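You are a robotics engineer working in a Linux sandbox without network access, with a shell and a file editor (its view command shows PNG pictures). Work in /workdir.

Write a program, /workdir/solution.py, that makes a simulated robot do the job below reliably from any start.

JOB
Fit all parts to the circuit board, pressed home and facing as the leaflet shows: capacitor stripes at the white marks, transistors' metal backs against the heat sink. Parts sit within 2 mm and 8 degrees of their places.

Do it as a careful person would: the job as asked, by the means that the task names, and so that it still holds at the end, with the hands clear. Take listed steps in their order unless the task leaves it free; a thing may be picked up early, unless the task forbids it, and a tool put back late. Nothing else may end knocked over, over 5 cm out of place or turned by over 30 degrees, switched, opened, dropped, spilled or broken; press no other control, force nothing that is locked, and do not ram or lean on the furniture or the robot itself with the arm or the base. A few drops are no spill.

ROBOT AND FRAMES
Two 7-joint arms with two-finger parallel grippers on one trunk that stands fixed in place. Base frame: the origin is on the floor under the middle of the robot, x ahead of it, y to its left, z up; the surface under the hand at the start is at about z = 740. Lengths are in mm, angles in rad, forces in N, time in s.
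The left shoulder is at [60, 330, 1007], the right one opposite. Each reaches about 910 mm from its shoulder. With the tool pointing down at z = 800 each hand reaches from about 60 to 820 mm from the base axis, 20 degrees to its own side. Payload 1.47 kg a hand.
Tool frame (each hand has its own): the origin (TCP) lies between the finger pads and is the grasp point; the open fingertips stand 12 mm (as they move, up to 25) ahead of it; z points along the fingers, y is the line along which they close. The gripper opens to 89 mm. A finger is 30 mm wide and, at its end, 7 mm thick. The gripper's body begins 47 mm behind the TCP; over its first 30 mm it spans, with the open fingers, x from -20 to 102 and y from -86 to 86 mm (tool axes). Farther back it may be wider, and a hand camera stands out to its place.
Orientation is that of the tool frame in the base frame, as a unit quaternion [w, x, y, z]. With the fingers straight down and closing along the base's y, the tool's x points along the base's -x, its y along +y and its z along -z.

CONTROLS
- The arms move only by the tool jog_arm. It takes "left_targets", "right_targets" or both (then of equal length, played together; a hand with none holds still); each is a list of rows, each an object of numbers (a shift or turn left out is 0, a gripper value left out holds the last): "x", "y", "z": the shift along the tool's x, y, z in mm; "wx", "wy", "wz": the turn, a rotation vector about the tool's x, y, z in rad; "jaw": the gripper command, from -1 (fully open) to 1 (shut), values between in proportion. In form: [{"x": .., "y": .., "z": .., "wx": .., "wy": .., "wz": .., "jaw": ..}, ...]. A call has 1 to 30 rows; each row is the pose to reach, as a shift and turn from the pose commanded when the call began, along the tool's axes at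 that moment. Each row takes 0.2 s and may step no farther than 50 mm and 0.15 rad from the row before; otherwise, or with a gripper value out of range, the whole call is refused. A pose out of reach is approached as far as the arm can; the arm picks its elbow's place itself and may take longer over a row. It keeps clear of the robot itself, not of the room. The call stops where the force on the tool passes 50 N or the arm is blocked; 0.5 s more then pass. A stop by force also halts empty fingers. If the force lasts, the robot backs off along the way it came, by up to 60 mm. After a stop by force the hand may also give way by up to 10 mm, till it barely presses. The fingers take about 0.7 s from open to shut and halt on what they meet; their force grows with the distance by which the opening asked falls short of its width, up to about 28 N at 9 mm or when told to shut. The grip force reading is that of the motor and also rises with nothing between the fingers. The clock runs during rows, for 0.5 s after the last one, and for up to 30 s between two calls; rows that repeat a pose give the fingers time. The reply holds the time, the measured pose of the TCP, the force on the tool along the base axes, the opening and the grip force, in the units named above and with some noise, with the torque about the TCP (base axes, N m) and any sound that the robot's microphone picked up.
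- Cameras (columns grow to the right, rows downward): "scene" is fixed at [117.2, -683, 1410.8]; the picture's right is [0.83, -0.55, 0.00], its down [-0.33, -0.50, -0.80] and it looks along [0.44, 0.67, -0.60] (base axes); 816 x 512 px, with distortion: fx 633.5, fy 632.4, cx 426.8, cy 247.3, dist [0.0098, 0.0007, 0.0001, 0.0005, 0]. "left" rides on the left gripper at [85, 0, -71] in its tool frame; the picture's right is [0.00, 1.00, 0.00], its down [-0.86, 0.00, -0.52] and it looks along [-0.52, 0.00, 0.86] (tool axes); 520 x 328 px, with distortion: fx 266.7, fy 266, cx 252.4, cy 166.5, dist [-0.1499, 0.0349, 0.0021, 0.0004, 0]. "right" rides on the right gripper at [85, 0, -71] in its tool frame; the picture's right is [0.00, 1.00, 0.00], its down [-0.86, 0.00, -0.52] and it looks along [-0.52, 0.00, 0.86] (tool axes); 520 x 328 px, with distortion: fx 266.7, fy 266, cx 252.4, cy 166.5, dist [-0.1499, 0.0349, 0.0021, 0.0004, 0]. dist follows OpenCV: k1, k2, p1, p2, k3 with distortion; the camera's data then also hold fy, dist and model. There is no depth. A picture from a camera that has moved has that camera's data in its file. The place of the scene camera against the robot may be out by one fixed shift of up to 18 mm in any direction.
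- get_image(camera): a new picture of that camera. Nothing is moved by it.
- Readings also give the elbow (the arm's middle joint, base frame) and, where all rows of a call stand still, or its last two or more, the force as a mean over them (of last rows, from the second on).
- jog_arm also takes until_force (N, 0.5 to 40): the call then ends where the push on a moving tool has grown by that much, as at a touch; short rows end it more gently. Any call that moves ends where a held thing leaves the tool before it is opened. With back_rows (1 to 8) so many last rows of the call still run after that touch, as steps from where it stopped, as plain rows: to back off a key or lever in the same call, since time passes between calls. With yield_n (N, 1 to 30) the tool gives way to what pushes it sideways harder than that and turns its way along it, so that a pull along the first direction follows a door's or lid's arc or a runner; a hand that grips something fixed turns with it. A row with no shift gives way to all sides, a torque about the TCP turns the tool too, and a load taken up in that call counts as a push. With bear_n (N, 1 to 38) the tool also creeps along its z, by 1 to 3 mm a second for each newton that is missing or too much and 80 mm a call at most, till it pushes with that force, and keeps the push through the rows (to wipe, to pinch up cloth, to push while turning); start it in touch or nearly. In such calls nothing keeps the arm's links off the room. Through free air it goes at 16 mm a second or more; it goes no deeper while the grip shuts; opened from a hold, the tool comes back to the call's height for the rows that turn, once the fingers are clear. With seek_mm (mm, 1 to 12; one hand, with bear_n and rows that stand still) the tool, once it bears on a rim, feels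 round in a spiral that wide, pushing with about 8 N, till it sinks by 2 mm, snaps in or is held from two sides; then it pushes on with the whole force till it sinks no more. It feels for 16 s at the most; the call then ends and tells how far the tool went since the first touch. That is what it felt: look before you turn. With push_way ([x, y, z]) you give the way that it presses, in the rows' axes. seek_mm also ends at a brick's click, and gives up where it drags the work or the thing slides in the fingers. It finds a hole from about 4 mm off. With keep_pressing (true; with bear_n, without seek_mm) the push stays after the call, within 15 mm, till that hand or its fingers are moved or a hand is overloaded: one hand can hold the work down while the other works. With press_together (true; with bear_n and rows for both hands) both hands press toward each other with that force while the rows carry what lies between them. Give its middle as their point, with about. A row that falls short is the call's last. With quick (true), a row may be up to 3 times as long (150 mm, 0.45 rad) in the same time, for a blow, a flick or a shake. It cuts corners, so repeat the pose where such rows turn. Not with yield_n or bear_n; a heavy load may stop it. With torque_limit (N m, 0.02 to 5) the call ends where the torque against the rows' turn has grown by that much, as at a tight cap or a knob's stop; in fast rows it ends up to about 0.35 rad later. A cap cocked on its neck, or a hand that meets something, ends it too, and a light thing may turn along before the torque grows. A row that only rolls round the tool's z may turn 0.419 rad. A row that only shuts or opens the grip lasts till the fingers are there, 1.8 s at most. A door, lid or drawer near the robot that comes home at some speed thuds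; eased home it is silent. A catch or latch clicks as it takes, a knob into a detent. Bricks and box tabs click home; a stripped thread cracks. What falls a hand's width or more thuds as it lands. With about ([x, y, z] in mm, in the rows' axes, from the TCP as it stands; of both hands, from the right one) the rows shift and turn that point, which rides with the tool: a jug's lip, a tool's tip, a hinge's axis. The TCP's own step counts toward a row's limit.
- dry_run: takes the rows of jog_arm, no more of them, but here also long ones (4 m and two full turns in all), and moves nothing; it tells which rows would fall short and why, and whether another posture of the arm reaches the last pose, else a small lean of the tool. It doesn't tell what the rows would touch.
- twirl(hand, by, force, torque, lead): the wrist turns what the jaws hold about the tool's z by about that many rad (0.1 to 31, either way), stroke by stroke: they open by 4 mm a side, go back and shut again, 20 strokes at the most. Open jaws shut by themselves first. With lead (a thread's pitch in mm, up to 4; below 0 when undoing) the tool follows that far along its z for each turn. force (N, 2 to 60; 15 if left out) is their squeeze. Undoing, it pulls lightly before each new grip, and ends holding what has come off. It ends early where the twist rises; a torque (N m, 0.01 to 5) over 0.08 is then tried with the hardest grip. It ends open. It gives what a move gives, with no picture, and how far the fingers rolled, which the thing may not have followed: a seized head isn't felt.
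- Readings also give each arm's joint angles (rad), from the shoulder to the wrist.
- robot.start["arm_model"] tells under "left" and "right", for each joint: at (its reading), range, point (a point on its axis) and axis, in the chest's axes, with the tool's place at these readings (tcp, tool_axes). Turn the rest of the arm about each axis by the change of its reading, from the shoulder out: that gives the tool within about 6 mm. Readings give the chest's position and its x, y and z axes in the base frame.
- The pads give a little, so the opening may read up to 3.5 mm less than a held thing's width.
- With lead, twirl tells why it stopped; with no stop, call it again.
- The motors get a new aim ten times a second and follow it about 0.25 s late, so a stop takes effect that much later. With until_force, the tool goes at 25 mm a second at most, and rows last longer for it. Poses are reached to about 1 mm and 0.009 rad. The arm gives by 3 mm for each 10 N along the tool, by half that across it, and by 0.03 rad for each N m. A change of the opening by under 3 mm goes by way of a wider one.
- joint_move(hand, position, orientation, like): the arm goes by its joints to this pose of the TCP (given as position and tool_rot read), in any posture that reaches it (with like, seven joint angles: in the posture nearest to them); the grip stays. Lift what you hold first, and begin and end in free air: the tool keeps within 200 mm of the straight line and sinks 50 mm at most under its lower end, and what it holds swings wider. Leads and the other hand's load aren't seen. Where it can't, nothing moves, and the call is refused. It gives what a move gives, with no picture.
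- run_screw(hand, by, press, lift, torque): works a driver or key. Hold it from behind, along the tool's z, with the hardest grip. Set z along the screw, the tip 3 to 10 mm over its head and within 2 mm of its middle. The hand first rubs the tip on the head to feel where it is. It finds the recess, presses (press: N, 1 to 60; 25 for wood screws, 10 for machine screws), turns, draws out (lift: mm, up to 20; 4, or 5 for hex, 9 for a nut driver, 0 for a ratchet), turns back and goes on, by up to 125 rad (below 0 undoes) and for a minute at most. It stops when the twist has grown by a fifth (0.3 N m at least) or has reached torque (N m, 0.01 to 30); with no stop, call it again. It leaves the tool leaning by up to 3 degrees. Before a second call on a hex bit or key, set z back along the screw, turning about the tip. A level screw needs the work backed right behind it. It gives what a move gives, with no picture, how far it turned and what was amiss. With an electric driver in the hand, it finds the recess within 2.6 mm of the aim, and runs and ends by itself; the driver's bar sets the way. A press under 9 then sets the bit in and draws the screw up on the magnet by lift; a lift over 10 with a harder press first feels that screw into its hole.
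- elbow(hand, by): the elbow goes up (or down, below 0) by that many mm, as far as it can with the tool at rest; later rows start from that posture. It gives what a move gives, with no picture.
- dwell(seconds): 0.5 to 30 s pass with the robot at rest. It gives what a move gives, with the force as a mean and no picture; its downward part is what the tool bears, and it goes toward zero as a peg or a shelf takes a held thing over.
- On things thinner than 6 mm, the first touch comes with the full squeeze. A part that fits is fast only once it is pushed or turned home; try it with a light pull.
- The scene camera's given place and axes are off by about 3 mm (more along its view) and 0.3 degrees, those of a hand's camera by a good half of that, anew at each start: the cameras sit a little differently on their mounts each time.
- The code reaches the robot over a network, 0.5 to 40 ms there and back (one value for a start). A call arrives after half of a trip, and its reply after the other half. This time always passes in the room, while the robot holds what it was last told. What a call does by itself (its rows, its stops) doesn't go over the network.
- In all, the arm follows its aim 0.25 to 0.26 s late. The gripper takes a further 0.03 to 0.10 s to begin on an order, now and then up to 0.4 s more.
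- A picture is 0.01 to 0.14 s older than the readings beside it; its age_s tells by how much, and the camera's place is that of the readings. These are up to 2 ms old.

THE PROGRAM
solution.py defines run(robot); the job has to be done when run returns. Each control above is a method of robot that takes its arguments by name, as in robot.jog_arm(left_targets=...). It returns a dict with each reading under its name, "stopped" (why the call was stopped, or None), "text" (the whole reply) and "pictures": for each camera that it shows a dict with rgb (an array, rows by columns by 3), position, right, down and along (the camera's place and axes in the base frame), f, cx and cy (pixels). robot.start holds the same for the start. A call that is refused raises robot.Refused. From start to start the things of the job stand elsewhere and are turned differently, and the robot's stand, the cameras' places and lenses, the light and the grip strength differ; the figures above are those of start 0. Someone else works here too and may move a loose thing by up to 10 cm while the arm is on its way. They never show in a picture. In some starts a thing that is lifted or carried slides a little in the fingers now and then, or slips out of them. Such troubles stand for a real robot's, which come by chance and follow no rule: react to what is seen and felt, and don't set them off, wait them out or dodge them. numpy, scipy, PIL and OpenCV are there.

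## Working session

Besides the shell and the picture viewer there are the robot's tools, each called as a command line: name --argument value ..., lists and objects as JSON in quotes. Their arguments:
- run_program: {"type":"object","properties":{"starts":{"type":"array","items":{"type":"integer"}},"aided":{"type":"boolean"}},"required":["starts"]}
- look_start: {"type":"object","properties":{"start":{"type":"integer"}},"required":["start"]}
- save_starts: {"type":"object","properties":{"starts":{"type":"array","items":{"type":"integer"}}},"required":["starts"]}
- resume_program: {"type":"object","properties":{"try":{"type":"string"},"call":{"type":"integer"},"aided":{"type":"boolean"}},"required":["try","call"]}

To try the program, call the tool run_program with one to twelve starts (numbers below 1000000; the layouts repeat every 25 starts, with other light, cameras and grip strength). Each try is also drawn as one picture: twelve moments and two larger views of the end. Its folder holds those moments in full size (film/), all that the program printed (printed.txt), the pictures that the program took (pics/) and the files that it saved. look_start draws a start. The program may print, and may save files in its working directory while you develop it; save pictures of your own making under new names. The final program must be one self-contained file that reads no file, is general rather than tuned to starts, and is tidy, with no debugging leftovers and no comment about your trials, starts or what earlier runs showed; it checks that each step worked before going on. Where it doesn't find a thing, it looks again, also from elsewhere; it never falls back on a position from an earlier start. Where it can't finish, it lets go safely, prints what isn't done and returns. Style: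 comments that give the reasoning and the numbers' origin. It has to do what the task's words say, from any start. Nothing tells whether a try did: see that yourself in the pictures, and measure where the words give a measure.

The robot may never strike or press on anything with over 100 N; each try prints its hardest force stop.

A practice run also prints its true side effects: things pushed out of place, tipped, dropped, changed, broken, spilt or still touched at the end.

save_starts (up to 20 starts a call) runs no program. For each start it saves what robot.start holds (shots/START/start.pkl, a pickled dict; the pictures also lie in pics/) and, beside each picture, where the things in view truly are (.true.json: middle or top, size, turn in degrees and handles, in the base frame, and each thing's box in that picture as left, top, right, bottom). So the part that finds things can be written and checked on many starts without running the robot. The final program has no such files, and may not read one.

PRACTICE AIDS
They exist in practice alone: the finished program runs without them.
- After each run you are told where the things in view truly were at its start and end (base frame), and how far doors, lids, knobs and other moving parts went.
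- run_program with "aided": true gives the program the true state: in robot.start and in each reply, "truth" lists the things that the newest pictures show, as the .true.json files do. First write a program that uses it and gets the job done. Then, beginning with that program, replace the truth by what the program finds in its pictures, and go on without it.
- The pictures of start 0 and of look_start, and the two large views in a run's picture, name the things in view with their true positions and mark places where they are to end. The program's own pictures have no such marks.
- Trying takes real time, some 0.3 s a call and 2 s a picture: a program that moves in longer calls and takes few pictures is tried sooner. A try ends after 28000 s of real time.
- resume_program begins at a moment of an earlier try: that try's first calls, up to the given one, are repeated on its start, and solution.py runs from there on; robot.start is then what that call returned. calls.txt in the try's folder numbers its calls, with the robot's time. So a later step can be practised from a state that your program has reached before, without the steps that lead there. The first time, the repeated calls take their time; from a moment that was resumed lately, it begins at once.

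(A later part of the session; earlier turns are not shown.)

run_program --starts '[3,5,27,31,34,36,38,47,48,49]' --aided true

```text
start 3: the program ran to its end; ended at 2187 s after 1298 calls; force stops 0; side effects: none; picture: runs/021_start3/film.png
truly, at the start (base frame, mm): power transistor middle [590.0, 286.0, 771.0], turned -90.0 degrees; power transistor middle [590.0, 238.0, 771.0], turned -90.0 degrees; power transistor middle [590.0, 190.0, 771.0], turned 90.0 degrees; power transistor middle [590.0, 142.0, 771.0], turned -90.0 degrees; heat sink middle [729.0, 232.0, 761.0], turned -99.0 degrees; capacitor middle [776.0, -221.0, 753.0], turned 79.0 degrees; capacitor middle [742.0, -322.0, 757.0], turned 109.0 degrees; capacitor middle [673.0, -435.0, 753.0], turned -65.0 degrees; choke coil middle [430.0, -68.0, 759.0], turned 135.0 degrees; relay middle [453.0, -339.0, 768.0], turned 48.0 degrees; screw terminal middle [547.0, 335.0, 747.0], turned -169.0 degrees; screw terminal middle [655.0, 101.0, 758.0], turned -7.0 degrees; logic card middle [524.0, 146.0, 772.0], turned -90.0 degrees; orange blade fuse middle [530.0, -424.0, 744.0], turned 57.0 degrees; yellow blade fuse middle [745.0, -415.0, 744.0], turned 36.0 degrees; controller job board middle [560.0, -39.0, 751.0], turned -90.0 degrees
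truly, at the end (base frame, mm): power transistor middle [633.0, 15.0, 778.0], turned -90.0 degrees; power transistor middle [634.0, -93.0, 778.0], turned -90.0 degrees; power transistor middle [633.0, -21.0, 778.0], turned -90.0 degrees; power transistor middle [633.0, -57.0, 778.0], turned -90.0 degrees; heat sink middle [647.0, -39.0, 785.0], turned -90.0 degrees; capacitor middle [593.0, 42.0, 783.0], turned -90.0 degrees; capacitor middle [593.0, 1.0, 783.0], turned -90.0 degrees; capacitor middle [593.0, -40.0, 783.0], turned -90.0 degrees; choke coil middle [593.0, -79.0, 781.0], turned 90.0 degrees; relay middle [593.0, -121.0, 788.0], turned -90.0 degrees; screw terminal middle [543.0, 9.0, 776.0], turned -90.0 degrees; screw terminal middle [543.0, 45.0, 776.0], turned -90.0 degrees; logic card middle [544.0, -37.0, 788.0], turned -90.0 degrees; orange blade fuse middle [545.0, -83.0, 786.0], turned 90.0 degrees; yellow blade fuse middle [545.0, -122.0, 786.0], turned -90.0 degrees
sim 2187 real 1299 cpu 65 MB 340 calls 1298 insp 37 | heat sink1@402 pull_free: it slipped out of the fingers | terminal1@1056 inspect: it slipped out of the fingers | terminal2@1246 inspect: it slipped out of the fingers | terminal2@1334 press_home: it slipped out of the fingers | terminal2@1421 inspect: it slipped out of the fingers | terminal2@1506 inspect: it slipped out of the fingers | terminal2@1596 inspect: it slipped out of the fingers | terminal2@1678 inspect: it slipped out of the fingers

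start 5: the program ran to its end; ended at 3203 s after 1833 calls; force stops 1, the hardest at 50 N; side effects: none; picture: runs/021_start5/film.png
truly, at the start (base frame, mm): power transistor middle [540.0, 286.0, 771.0], turned -90.0 degrees; power transistor middle [540.0, 238.0, 771.0], turned -90.0 degrees; power transistor middle [540.0, 190.0, 771.0], turned 90.0 degrees; power transistor middle [540.0, 142.0, 771.0], turned -90.0 degrees; heat sink middle [610.0, 211.0, 778.0], turned -90.0 degrees; capacitor middle [605.0, -229.0, 776.0], turned -90.0 degrees; capacitor middle [708.0, -284.0, 759.0], turned 95.0 degrees; capacitor middle [583.0, -423.0, 752.0], turned -174.0 degrees; choke coil middle [389.0, -61.0, 759.0], turned -145.0 degrees; relay middle [413.0, -186.0, 768.0], turned 170.0 degrees; screw terminal middle [352.0, 44.0, 758.0], turned 90.0 degrees; screw terminal middle [508.0, 342.0, 747.0], turned -98.0 degrees; logic card middle [474.0, 146.0, 772.0], turned -90.0 degrees; orange blade fuse middle [401.0, -386.0, 755.0], turned 30.0 degrees; yellow blade fuse middle [542.0, -437.0, 744.0], turned -94.0 degrees; circuit board fixture middle [545.0, -39.0, 766.0], turned -90.0 degrees
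truly, at the end (base frame, mm): power transistor middle [571.0, -90.0, 778.0], turned -95.0 degrees; power transistor middle [574.0, -55.0, 778.0], turned -95.0 degrees; power transistor middle [579.0, 17.0, 778.0], turned -95.0 degrees; power transistor middle [576.0, -19.0, 778.0], turned -95.0 degrees; heat sink middle [588.0, -38.0, 785.0], turned -95.0 degrees; capacitor middle [541.0, 47.0, 783.0], turned -95.0 degrees; capacitor middle [538.0, 6.0, 783.0], turned -95.0 degrees; capacitor middle [535.0, -34.0, 783.0], turned -95.0 degrees; choke coil middle [531.0, -73.0, 781.0], turned 85.0 degrees; relay middle [528.0, -115.0, 788.0], turned -94.0 degrees; screw terminal middle [489.0, 18.0, 776.0], turned -95.0 degrees; screw terminal middle [492.0, 55.0, 776.0], turned -95.0 degrees; logic card middle [487.0, -28.0, 788.0], turned -95.0 degrees; orange blade fuse middle [483.0, -73.0, 786.0], turned 85.0 degrees; yellow blade fuse middle [478.0, -113.0, 788.0], turned -95.0 degrees
Not fitted: the yellow fuse at [-50. -83.] mm from the board's middle; it could not be lifted.
sim 3203 real 2193 cpu 101 MB 330 calls 1833 insp 38 | transistor2@182 press_home: it slipped out of the fingers | choke1@968 inspect: it slipped out of the fingers | choke1@1013 inspect: it slipped out of the fingers | yellow fuse1@1552 pull_free: it could not be lifted | yellow fuse1@1604 pull_free: it could not be lifted | yellow fuse1@1657 pull_free: it could not be lifted | yellow fuse1@1714 pull_free: it could not be lifted | yellow fuse1@1745 pull_free: it could not be lifted | yellow fuse1@1774 pull_free: it could not be lifted | yellow fuse1@1805 pull_free: it could not be lifted | yellow fuse1@1846 pull_free: it could not be lifted | yellow fuse1@1879 pull_free: it could not be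 lifted | yellow fuse1@1910 pull_free: it could not be lifted | yellow fuse1@1941 pull_free: it could not be lifted | orange fuse1@2272 press_home: it slipped out of the fingers | orange fuse1@2294 best_pick: no hand can get at it | orange fuse1@2308 best_pic

start 27: the program ran to its end; ended at 1577 s after 910 calls; force stops 0; side effects: none; picture: runs/021_start27/film.png
truly, at the start (base frame, mm): power transistor middle [590.0, 386.0, 771.0], turned -90.0 degrees; power transistor middle [590.0, 338.0, 771.0], turned -90.0 degrees; power transistor middle [590.0, 290.0, 771.0], turned 90.0 degrees; power transistor middle [590.0, 242.0, 771.0], turned -90.0 degrees; heat sink middle [749.0, 348.0, 751.0], turned 92.0 degrees; capacitor middle [775.0, -46.0, 752.0], turned -88.0 degrees; capacitor middle [743.0, -209.0, 757.0], turned -35.0 degrees; capacitor middle [745.0, -239.0, 759.0], turned -6.0 degrees; choke coil middle [467.0, -111.0, 764.0], turned -98.0 degrees; relay middle [452.0, 1.0, 768.0], turned 81.0 degrees; screw terminal middle [705.0, 452.0, 747.0], turned -132.0 degrees; screw terminal middle [463.0, 146.0, 758.0], turned 31.0 degrees; logic card middle [524.0, 246.0, 772.0], turned -90.0 degrees; orange blade fuse middle [707.0, -138.0, 755.0], turned 101.0 degrees; yellow blade fuse middle [618.0, -322.0, 744.0], turned -31.0 degrees; circuit board fixture middle [595.0, 61.0, 766.0], turned -90.0 degrees
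truly, at the end (base frame, mm): power transistor middle [634.0, 79.0, 778.0], turned -90.0 degrees; power transistor middle [634.0, 43.0, 778.0], turned -90.0 degrees; power transistor middle [634.0, 6.0, 778.0], turned -90.0 degrees; power transistor middle [634.0, 115.0, 778.0], turned -90.0 degrees; heat sink middle [647.0, 61.0, 785.0], turned -90.0 degrees; capacitor middle [593.0, 142.0, 783.0], turned -90.0 degrees; capacitor middle [593.0, 61.0, 783.0], turned -90.0 degrees; capacitor middle [593.0, 100.0, 783.0], turned -90.0 degrees; choke coil middle [593.0, 21.0, 781.0], turned -90.0 degrees; relay middle [593.0, -21.0, 788.0], turned -91.0 degrees; screw terminal middle [543.0, 109.0, 776.0], turned -90.0 degrees; screw terminal middle [543.0, 145.0, 776.0], turned -90.0 degrees; logic card middle [545.0, 63.0, 788.0], turned -90.0 degrees; orange blade fuse middle [545.0, 17.0, 786.0], turned -90.0 degrees; yellow blade fuse middle [545.0, -22.0, 786.0], turned 90.0 degrees
sim 1576 real 998 cpu 55 MB 342 calls 909 insp 23 |

start 31: the program ran to its end; ended at 1740 s after 1012 calls; force stops 0; side effects: none; picture: runs/021_start31/film.png
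truly, at the start (base frame, mm): power transistor middle [440.0, 286.0, 771.0], turned -90.0 degrees; power transistor middle [440.0, 238.0, 771.0], turned -90.0 degrees; power transistor middle [440.0, 190.0, 771.0], turned 90.0 degrees; power transistor middle [440.0, 142.0, 771.0], turned -90.0 degrees; heat sink middle [510.0, 211.0, 778.0], turned -90.0 degrees; capacitor middle [597.0, -211.0, 759.0], turned -122.0 degrees; capacitor middle [625.0, -323.0, 753.0], turned 135.0 degrees; capacitor middle [574.0, -462.0, 753.0], turned 100.0 degrees; choke coil middle [665.0, -179.0, 753.0], turned -36.0 degrees; relay middle [282.0, -148.0, 768.0], turned -88.0 degrees; screw terminal middle [287.0, 351.0, 747.0], turned 160.0 degrees; screw terminal middle [597.0, 231.0, 750.0], turned 69.0 degrees; logic card middle [374.0, 146.0, 772.0], turned -90.0 degrees; orange blade fuse middle [485.0, -437.0, 744.0], turned 92.0 degrees; yellow blade fuse middle [572.0, -273.0, 755.0], turned 19.0 degrees; circuit board fixture middle [445.0, -39.0, 766.0], turned -90.0 degrees
truly, at the end (base frame, mm): power transistor middle [483.0, -94.0, 778.0], turned -90.0 degrees; power transistor middle [483.0, -57.0, 778.0], turned -90.0 degrees; power transistor middle [483.0, -21.0, 778.0], turned -90.0 degrees; power transistor middle [483.0, 15.0, 778.0], turned -90.0 degrees; heat sink middle [497.0, -39.0, 785.0], turned -90.0 degrees; capacitor middle [443.0, -39.0, 783.0], turned -90.0 degrees; capacitor middle [443.0, 0.0, 783.0], turned -90.0 degrees; capacitor middle [443.0, 40.0, 783.0], turned -90.0 degrees; choke coil middle [443.0, -79.0, 781.0], turned 90.0 degrees; relay middle [443.0, -121.0, 788.0], turned -91.0 degrees; screw terminal middle [393.0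, 9.0, 776.0], turned -90.0 degrees; screw terminal middle [393.0, 45.0, 776.0], turned -90.0 degrees; logic card middle [394.0, -37.0, 788.0], turned -90.0 degrees; orange blade fuse middle [395.0, -83.0, 786.0], turned -90.0 degrees; yellow blade fuse middle [395.0, -122.0, 786.0], turned 90.0 degrees; circuit board fixture middle [445.0, -39.0, 766.0], turned -90.0 degrees
sim 1740 real 1131 cpu 79 MB 851 calls 1012 insp 25 | terminal1@1006 pull_free: it slipped out of the fingers | terminal1@1109 press_home: it slipped out of the fingers | terminal1@1201 inspect: it slipped out of the fingers

start 34: the program ran to its end; ended at 1681 s after 939 calls; force stops 0; side effects: none; picture: runs/021_start34/film.png
truly, at the start (base frame, mm): power transistor middle [490.0, 336.0, 771.0], turned -90.0 degrees; power transistor middle [490.0, 288.0, 771.0], turned -90.0 degrees; power transistor middle [490.0, 240.0, 771.0], turned 90.0 degrees; power transistor middle [490.0, 192.0, 771.0], turned -90.0 degrees; heat sink middle [560.0, 261.0, 778.0], turned -90.0 degrees; capacitor middle [655.0, -196.0, 753.0], turned -166.0 degrees; capacitor middle [618.0, -267.0, 764.0], turned -175.0 degrees; capacitor middle [516.0, -374.0, 753.0], turned -130.0 degrees; choke coil middle [396.0, -58.0, 759.0], turned -150.0 degrees; relay middle [348.0, -274.0, 768.0], turned -79.0 degrees; screw terminal middle [346.0, 347.0, 763.0], turned -90.0 degrees; screw terminal middle [393.0, 70.0, 758.0], turned -161.0 degrees; logic card middle [424.0, 196.0, 772.0], turned -90.0 degrees; orange blade fuse middle [471.0, -374.0, 744.0], turned 137.0 degrees; yellow blade fuse middle [325.0, 21.0, 755.0], turned -139.0 degrees; circuit board fixture middle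 [495.0, 11.0, 766.0], turned -90.0 degrees
truly, at the end (base frame, mm): power transistor middle [533.0, -43.0, 778.0], turned -90.0 degrees; power transistor middle [533.0, -7.0, 778.0], turned -90.0 degrees; power transistor middle [533.0, 65.0, 778.0], turned -90.0 degrees; power transistor middle [533.0, 29.0, 778.0], turned -90.0 degrees; heat sink middle [547.0, 11.0, 785.0], turned -90.0 degrees; capacitor middle [493.0, 91.0, 783.0], turned -90.0 degrees; capacitor middle [493.0, 50.0, 783.0], turned -90.0 degrees; capacitor middle [493.0, 11.0, 783.0], turned -90.0 degrees; choke coil middle [493.0, -29.0, 781.0], turned -90.0 degrees; relay middle [493.0, -71.0, 788.0], turned -90.0 degrees; screw terminal middle [443.0, 59.0, 776.0], turned -90.0 degrees; screw terminal middle [443.0, 95.0, 776.0], turned -90.0 degrees; logic card middle [444.0, 13.0, 788.0], turned -90.0 degrees; orange blade fuse middle [445.0, -33.0, 786.0], turned -90.0 degrees; yellow blade fuse middle [445.0, -72.0, 786.0], turned 90.0 degrees
sim 1681 real 1063 cpu 67 MB 331 calls 939 insp 24 | capacitor3@752 close_on: the fingers did not close on it as they should | orange fuse1@1452 close_on: the fingers did not close on it as they should

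start 36: the program ran to its end; ended at 2063 s after 1222 calls; force stops 1, the hardest at 50 N; side effects: none; picture: runs/021_start36/film.png
truly, at the start (base frame, mm): power transistor middle [490.0, 336.0, 771.0], turned -90.0 degrees; power transistor middle [490.0, 288.0, 771.0], turned -90.0 degrees; power transistor middle [490.0, 240.0, 771.0], turned 90.0 degrees; power transistor middle [490.0, 192.0, 771.0], turned -90.0 degrees; heat sink middle [642.0, 222.0, 758.0], turned 80.0 degrees; capacitor middle [550.0, -203.0, 776.0], turned -78.0 degrees; capacitor middle [638.0, -290.0, 760.0], turned -21.0 degrees; capacitor middle [656.0, -336.0, 759.0], turned 65.0 degrees; choke coil middle [361.0, -273.0, 759.0], turned 144.0 degrees; relay middle [676.0, -287.0, 754.0], turned -136.0 degrees; screw terminal middle [336.0, 64.0, 758.0], turned -111.0 degrees; screw terminal middle [356.0, 342.0, 758.0], turned 83.0 degrees; logic card middle [424.0, 196.0, 772.0], turned -90.0 degrees; orange blade fuse middle [612.0, -167.0, 755.0], turned -100.0 degrees; yellow blade fuse middle [357.0, -115.0, 755.0], turned 145.0 degrees; circuit board fixture middle [495.0, 11.0, 766.0], turned -90.0 degrees
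truly, at the end (base frame, mm): power transistor middle [527.0, -49.0, 778.0], turned -91.0 degrees; power transistor middle [527.0, -13.0, 778.0], turned -91.0 degrees; power transistor middle [529.0, 59.0, 778.0], turned -91.0 degrees; power transistor middle [528.0, 23.0, 778.0], turned -91.0 degrees; heat sink middle [541.0, 5.0, 785.0], turned -91.0 degrees; capacitor middle [487.0, 6.0, 783.0], turned -91.0 degrees; capacitor middle [488.0, 46.0, 783.0], turned -91.0 degrees; capacitor middle [489.0, 86.0, 783.0], turned -91.0 degrees; choke coil middle [486.0, -34.0, 781.0], turned 89.0 degrees; relay middle [486.0, -76.0, 788.0], turned -92.0 degrees; screw terminal middle [439.0, 91.0, 776.0], turned -91.0 degrees; screw terminal middle [438.0, 55.0, 776.0], turned -91.0 degrees; logic card middle [439.0, 9.0, 788.0], turned -91.0 degrees; orange blade fuse middle [439.0, -37.0, 786.0], turned 89.0 degrees; yellow blade fuse middle [438.0, -76.0, 786.0], turned 89.0 degrees
sim 2063 real 1417 cpu 69 MB 286 calls 1222 insp 24 | capacitor1@497 pull_free: it could not be lifted | capacitor3@738 pull_free: it could not be lifted | capacitor3@774 pull_free: it could not be lifted | capacitor3@815 pull_free: it could not be lifted | capacitor3@858 pull_free: it could not be lifted | capacitor3@888 pull_free: it could not be lifted | capacitor3@913 pull_free: it slipped out of the fingers | capacitor3@954 pull_free: it could not be lifted | capacitor3@991 pull_free: it could not be lifted | capacitor3@1026 pull_free: it could not be lifted | capacitor3@1051 pull_free: it slipped out of the fingers | capacitor3@1088 pull_free: it slipped out of the fingers | capacitor3@1135 pull_free: it could not be lifted | BOARD@1267[-2.  -3.5] | capacitor3@1968 pull_free: it slipped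 out of the fingers | BOARD@2059[-4.  -1.5]

start 38: the program ran to its end; ended at 2073 s after 1218 calls; force stops 0; side effects: none; picture: runs/021_start38/film.png
truly, at the start (base frame, mm): power transistor middle [590.0, 336.0, 771.0], turned -90.0 degrees; power transistor middle [590.0, 288.0, 771.0], turned -90.0 degrees; power transistor middle [590.0, 240.0, 771.0], turned 90.0 degrees; power transistor middle [590.0, 192.0, 771.0], turned -90.0 degrees; heat sink middle [742.0, 232.0, 757.0], turned 91.0 degrees; capacitor middle [655.0, -179.0, 776.0], turned -90.0 degrees; capacitor middle [705.0, -176.0, 763.0], turned 166.0 degrees; capacitor middle [666.0, -390.0, 752.0], turned -166.0 degrees; choke coil middle [445.0, -310.0, 759.0], turned 86.0 degrees; relay middle [559.0, -397.0, 754.0], turned 69.0 degrees; screw terminal middle [554.0, 393.0, 753.0], turned 20.0 degrees; screw terminal middle [450.0, 344.0, 758.0], turned 173.0 degrees; logic card middle [524.0, 196.0, 772.0], turned -90.0 degrees; orange blade fuse middle [739.0, -132.0, 751.0], turned 97.0 degrees; yellow blade fuse middle [452.0, -56.0, 755.0], turned -165.0 degrees; controller job board middle [560.0, 11.0, 751.0], turned -90.0 degrees
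truly, at the end (base frame, mm): power transistor middle [634.0, 65.0, 778.0], turned -90.0 degrees; power transistor middle [634.0, 29.0, 778.0], turned -90.0 degrees; power transistor middle [634.0, -7.0, 778.0], turned -90.0 degrees; power transistor middle [634.0, -43.0, 778.0], turned -90.0 degrees; heat sink middle [647.0, 11.0, 785.0], turned -90.0 degrees; capacitor middle [593.0, 51.0, 783.0], turned -90.0 degrees; capacitor middle [593.0, 92.0, 783.0], turned -90.0 degrees; capacitor middle [593.0, 11.0, 783.0], turned -90.0 degrees; choke coil middle [593.0, -29.0, 781.0], turned 90.0 degrees; relay middle [593.0, -71.0, 788.0], turned -90.0 degrees; screw terminal middle [543.0, 95.0, 776.0], turned -90.0 degrees; screw terminal middle [543.0, 59.0, 776.0], turned -90.0 degrees; logic card middle [545.0, 13.0, 788.0], turned -90.0 degrees; orange blade fuse middle [545.0, -33.0, 786.0], turned 90.0 degrees; yellow blade fuse middle [545.0, -72.0, 786.0], turned -90.0 degrees
sim 2073 real 1227 cpu 68 MB 318 calls 1216 insp 35 | transistor1@119 inspect: it slipped out of the fingers | transistor1@155 close_on: the fingers met something on their way | transistor1@199 press_home: it slipped out of the fingers | transistor1@267 inspect: it slipped out of the fingers | choke1@1285 inspect: it slipped out of the fingers | choke1@1395 inspect: it slipped out of the fingers

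start 47: the program ran to its end; ended at 3513 s after 2102 calls; force stops 0; side effects: none; picture: runs/021_start47/film.png
truly, at the start (base frame, mm): power transistor middle [690.0, 386.0, 771.0], turned -90.0 degrees; power transistor middle [690.0, 338.0, 771.0], turned -90.0 degrees; power transistor middle [690.0, 290.0, 771.0], turned 90.0 degrees; power transistor middle [690.0, 242.0, 771.0], turned -90.0 degrees; heat sink middle [760.0, 311.0, 778.0], turned -90.0 degrees; capacitor middle [755.0, -129.0, 776.0], turned -90.0 degrees; capacitor middle [755.0, -189.0, 776.0], turned 0.0 degrees; capacitor middle [773.0, -318.0, 753.0], turned 11.0 degrees; choke coil middle [594.0, -331.0, 748.0], turned 167.0 degrees; relay middle [803.0, -121.0, 769.0], turned 105.0 degrees; screw terminal middle [523.0, 287.0, 758.0], turned -136.0 degrees; screw terminal middle [533.0, 350.0, 758.0], turned -134.0 degrees; logic card middle [624.0, 246.0, 772.0], turned -90.0 degrees; orange blade fuse middle [824.0, -305.0, 752.0], turned -22.0 degrees; yellow blade fuse middle [567.0, 134.0, 755.0], turned -102.0 degrees
truly, at the end (base frame, mm): power transistor middle [726.0, 118.0, 778.0], turned -97.0 degrees; power transistor middle [716.0, 47.0, 778.0], turned -97.0 degrees; power transistor middle [721.0, 83.0, 778.0], turned -97.0 degrees; power transistor middle [711.0, 11.0, 778.0], turned -97.0 degrees; heat sink middle [732.0, 63.0, 785.0], turned -97.0 degrees; capacitor middle [678.0, 70.0, 783.0], turned -97.0 degrees; capacitor middle [684.0, 110.0, 783.0], turned -97.0 degrees; capacitor middle [689.0, 150.0, 783.0], turned -97.0 degrees; choke coil middle [673.0, 31.0, 781.0], turned -97.0 degrees; relay middle [668.0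, -11.0, 788.0], turned -98.0 degrees; screw terminal middle [635.0, 124.0, 776.0], turned -97.0 degrees; screw terminal middle [640.0, 160.0, 776.0], turned -97.0 degrees; logic card middle [631.0, 79.0, 788.0], turned -97.0 degrees; orange blade fuse middle [625.0, 32.0, 786.0], turned -97.0 degrees; yellow blade fuse middle [622.0, -6.0, 787.0], turned 83.0 degrees
Not fitted: the yellow fuse at [-50. -83.] mm from the board's middle; the fingers met something on their way.
sim 3513 real 2264 cpu 188 MB 315 calls 2098 insp 30 | yellow fuse1@1418 pull_free: it could not be lifted | yellow fuse1@1468 pull_free: it could not be lifted | yellow fuse1@1514 pull_free: it could not be lifted | yellow fuse1@1583 pull_free: it could not be lifted | yellow fuse1@1614 pull_free: it could not be lifted | yellow fuse1@1643 pull_free: it could not be lifted | yellow fuse1@1953 pull_free: it could not be lifted | yellow fuse1@1990 pull_free: it could not be lifted | yellow fuse1@2117 pull_free: it could not be lifted | yellow fuse1@2144 close_on: the fingers met something on their way | yellow fuse1@2475 close_on: the fingers met something on their way | BOARD@2587[-7.  4.] | yellow fuse1@3016 pull_free: it could not be lifted | yellow fuse1@3061 pull_free: it could not be lifted | yellow fuse1@3109 pull_free: it could not be lifted | yellow fuse1@3153 pull_free: it could not be lifted | yellow fuse1@3186 pull_free: it could

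start 48: the program ran to its end; ended at 1623 s after 941 calls; force stops 0; side effects: none; picture: runs/021_start48/film.png
truly, at the start (base frame, mm): power transistor middle [640.0, 286.0, 771.0], turned -90.0 degrees; power transistor middle [640.0, 238.0, 771.0], turned -90.0 degrees; power transistor middle [640.0, 190.0, 771.0], turned 90.0 degrees; power transistor middle [640.0, 142.0, 771.0], turned -90.0 degrees; heat sink middle [797.0, 234.0, 757.0], turned 96.0 degrees; capacitor middle [813.0, -282.0, 752.0], turned -93.0 degrees; capacitor middle [812.0, -319.0, 752.0], turned 110.0 degrees; capacitor middle [747.0, -454.0, 753.0], turned 9.0 degrees; choke coil middle [518.0, -13.0, 759.0], turned -107.0 degrees; relay middle [517.0, -125.0, 768.0], turned -78.0 degrees; screw terminal middle [557.0, 374.0, 747.0], turned -41.0 degrees; screw terminal middle [691.0, 352.0, 747.0], turned 129.0 degrees; logic card middle [574.0, 146.0, 772.0], turned -90.0 degrees; orange blade fuse middle [462.0, -297.0, 755.0], turned 17.0 degrees; yellow blade fuse middle [757.0, -383.0, 755.0], turned -154.0 degrees; controller job board middle [610.0, -39.0, 751.0], turned -90.0 degrees
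truly, at the end (base frame, mm): power transistor middle [684.0, -57.0, 778.0], turned -90.0 degrees; power transistor middle [684.0, -93.0, 778.0], turned -90.0 degrees; power transistor middle [684.0, -21.0, 778.0], turned -90.0 degrees; power transistor middle [684.0, 15.0, 778.0], turned -90.0 degrees; heat sink middle [697.0, -39.0, 785.0], turned -90.0 degrees; capacitor middle [643.0, 1.0, 783.0], turned -90.0 degrees; capacitor middle [643.0, -39.0, 783.0], turned -90.0 degrees; capacitor middle [643.0, 41.0, 783.0], turned -90.0 degrees; choke coil middle [643.0, -78.0, 781.0], turned -90.0 degrees; relay middle [643.0, -121.0, 788.0], turned -90.0 degrees; screw terminal middle [593.0, 9.0, 776.0], turned -90.0 degrees; screw terminal middle [593.0, 46.0, 776.0], turned -90.0 degrees; logic card middle [595.0, -37.0, 788.0], turned -90.0 degrees; orange blade fuse middle [595.0, -83.0, 786.0], turned 90.0 degrees; yellow blade fuse middle [595.0, -122.0, 786.0], turned 90.0 degrees
sim 1623 real 1011 cpu 53 MB 312 calls 940 insp 25 | heat sink1@396 close_on: the fingers did not close on it as they should

start 49: the program ran to its end; ended at 2608 s after 1557 calls; force stops 0; side effects: none; picture: runs/021_start49/film.png
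truly, at the start (base frame, mm): power transistor middle [440.0, 386.0, 771.0], turned -90.0 degrees; power transistor middle [440.0, 338.0, 771.0], turned -90.0 degrees; power transistor middle [440.0, 290.0, 771.0], turned 90.0 degrees; power transistor middle [440.0, 242.0, 771.0], turned -90.0 degrees; heat sink middle [510.0, 311.0, 778.0], turned -90.0 degrees; capacitor middle [504.0, -105.0, 777.0], turned 90.0 degrees; capacitor middle [603.0, -237.0, 752.0], turned 153.0 degrees; capacitor middle [625.0, -262.0, 752.0], turned -83.0 degrees; choke coil middle [632.0, -2.0, 756.0], turned 27.0 degrees; relay middle [283.0, -358.0, 754.0], turned -70.0 degrees; screw terminal middle [313.0, 318.0, 761.0], turned -74.0 degrees; screw terminal middle [296.0, 277.0, 758.0], turned 23.0 degrees; logic card middle [374.0, 246.0, 772.0], turned -90.0 degrees; orange blade fuse middle [588.0, -167.0, 751.0], turned 11.0 degrees; yellow blade fuse middle [307.0, 111.0, 755.0], turned 41.0 degrees; circuit board fixture middle [445.0, 61.0, 766.0], turned -90.0 degrees
truly, at the end (base frame, mm): power transistor middle [483.0, 7.0, 778.0], turned -90.0 degrees; power transistor middle [483.0, 43.0, 778.0], turned -90.0 degrees; power transistor middle [483.0, 79.0, 778.0], turned -90.0 degrees; power transistor middle [483.0, 115.0, 778.0], turned -90.0 degrees; heat sink middle [497.0, 61.0, 786.0], turned -90.0 degrees; capacitor middle [442.0, 62.0, 783.0], turned -90.0 degrees; capacitor middle [443.0, 142.0, 783.0], turned -90.0 degrees; capacitor middle [443.0, 101.0, 783.0], turned -90.0 degrees; choke coil middle [443.0, 21.0, 781.0], turned 90.0 degrees; relay middle [443.0, -21.0, 788.0], turned -90.0 degrees; screw terminal middle [393.0, 146.0, 776.0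], turned -90.0 degrees; screw terminal middle [393.0, 109.0, 776.0], turned -90.0 degrees; logic card middle [395.0, 64.0, 788.0], turned -90.0 degrees; orange blade fuse middle [395.0, 17.0, 786.0], turned 90.0 degrees; yellow blade fuse middle [395.0, -22.0, 786.0], turned -90.0 degrees; controller job board middle [410.0, 61.0, 751.0], turned -90.0 degrees
sim 2608 real 1638 cpu 110 MB 328 calls 1557 insp 29 | transistor3@261 press_home: it slipped out of the fingers | capacitor1@541 pull_free: it slipped out of the fingers | capacitor1@588 pull_free: it could not be lifted | capacitor3@825 pull_free: it slipped out of the fingers | capacitor3@866 pull_free: it slipped out of the fingers | capacitor3@908 pull_free: it slipped out of the fingers | capacitor3@948 pull_free: it slipped out of the fingers | capacitor3@983 pull_free: it slipped out of the fingers | capacitor3@1025 pull_free: it slipped out of the fingers | capacitor3@1066 pull_free: it could not be lifted | capacitor3@1096 pull_free: it could not be lifted | capacitor3@1125 pull_free: it slipped out of the fingers | capacitor3@1164 pull_free: it slipped out of the fingers | capacitor3@1204 pull_free: it slipped out of the fingers | capacitor3@1246 pull_free: it slipped out of the fingers | terminal1@1535 close_on: the fingers did n
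```

```bash
cd /workdir; ls; ls src dev runs | head -120; wc -l src/*.py; cat dev/lg.py
```

```text
dev
pics
runs
shots
solution.py
src
start0
tr.py
truth.txt
v
dev:
__pycache__
ba0.py
ba1.py
ba2.py
base0.py
build.py
cam0.py
crops.py
drops.py
ds.py
ed.py
exp.py
extra_016_start1.pkl
extra_016_start14.pkl
extra_016_start17.pkl
extra_016_start18.pkl
extra_016_start22.pkl
extra_016_start8.pkl
fin.py
fits.pkl
gt.pkl
gt.py
gt2.py
ins.py
kin0.py
learn.py
learn2.py
lg.py
lib.py
mont.py
moved.py
pnp0.py
pr.py
res.py
rp.py
sn.py
sock.py
st.py
t1.py
t10.py
t11.py
t2.py
t3.py
t4.py
t5.py
t6.py
t7.py
t8.py
t9.py
t_al.py
t_al2.py
t_al3.py
t_bd.py
t_conf.py
t_dbg.py
t_ev.py
t_fg.py
t_fit.py
t_mock.py
t_np.py
t_np2.py
t_one.py
t_plan.py
t_re.py
t_ref.py
t_sh.py
t_sh2.py
t_srch.py
t_sur.py
t_sur2.py
t_sur3.py
t_sur4.py
t_sur5.py
tex.py
x_collect.py
x_dev.py
x_e1.py
x_e2.py
x_exp.py
x_mot.py
x_mot2.py
x_room.py

runs:
003_start5
004_start5
005_start5
005_start6
005_start7
005_start8
006_start10
006_start5
007_start5
008_start5
009_start0
009_start1
009_start11
009_start18
009_start2
009_start22
009_start24
009_start3
009_start4
009_start7
009_start8
009_start9
010_start1
011_start1
012_start18
012_start8
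013_start0
013_start22
013_start8
014_start8
015_start8
016_start1
016_start14
016_start17
016_start18
   169 src/m0_geometry.py
    63 src/m1_bench.py
   244 src/m2_parts.py
   202 src/m3_picture.py
   416 src/m4_fit.py
   332 src/m5_arm.py
   215 src/m6_cell.py
   256 src/m7_plan.py
   417 src/m8_job.py
  2314 total
# lg.py run from to : compact log
import sys,re
L=open(f'/workdir/runs/{sys.argv[1]}/log.txt').read().split('\n'); a,b=float(sys.argv[2]),float(sys.argv[3]); out=[]
for l in L:
    m=re.match(r'\s*(\d+) (.*)',l)
    if not m or not a<=int(m[1])<=b: continue
    s=' '.join(m[2].split())
    if s in('let_go','recover','= find_parts','check_fitted') or re.search(r'F \[.*\]$',s) and len(sys.argv)<5: continue
    s=re.sub(r'stopped in row \d+ \(\w+ hand\): ','',s); s=s.replace('; the commanded pose is now the measured one','').replace('jog_arm ','').replace('it sank and bears again, or is held from two sides','SANK').replace('. ',' ').replace('.]',']').replace('[ ','[').replace('= ','').replace('still_there','st')
    print(m[1],s[:200])
```

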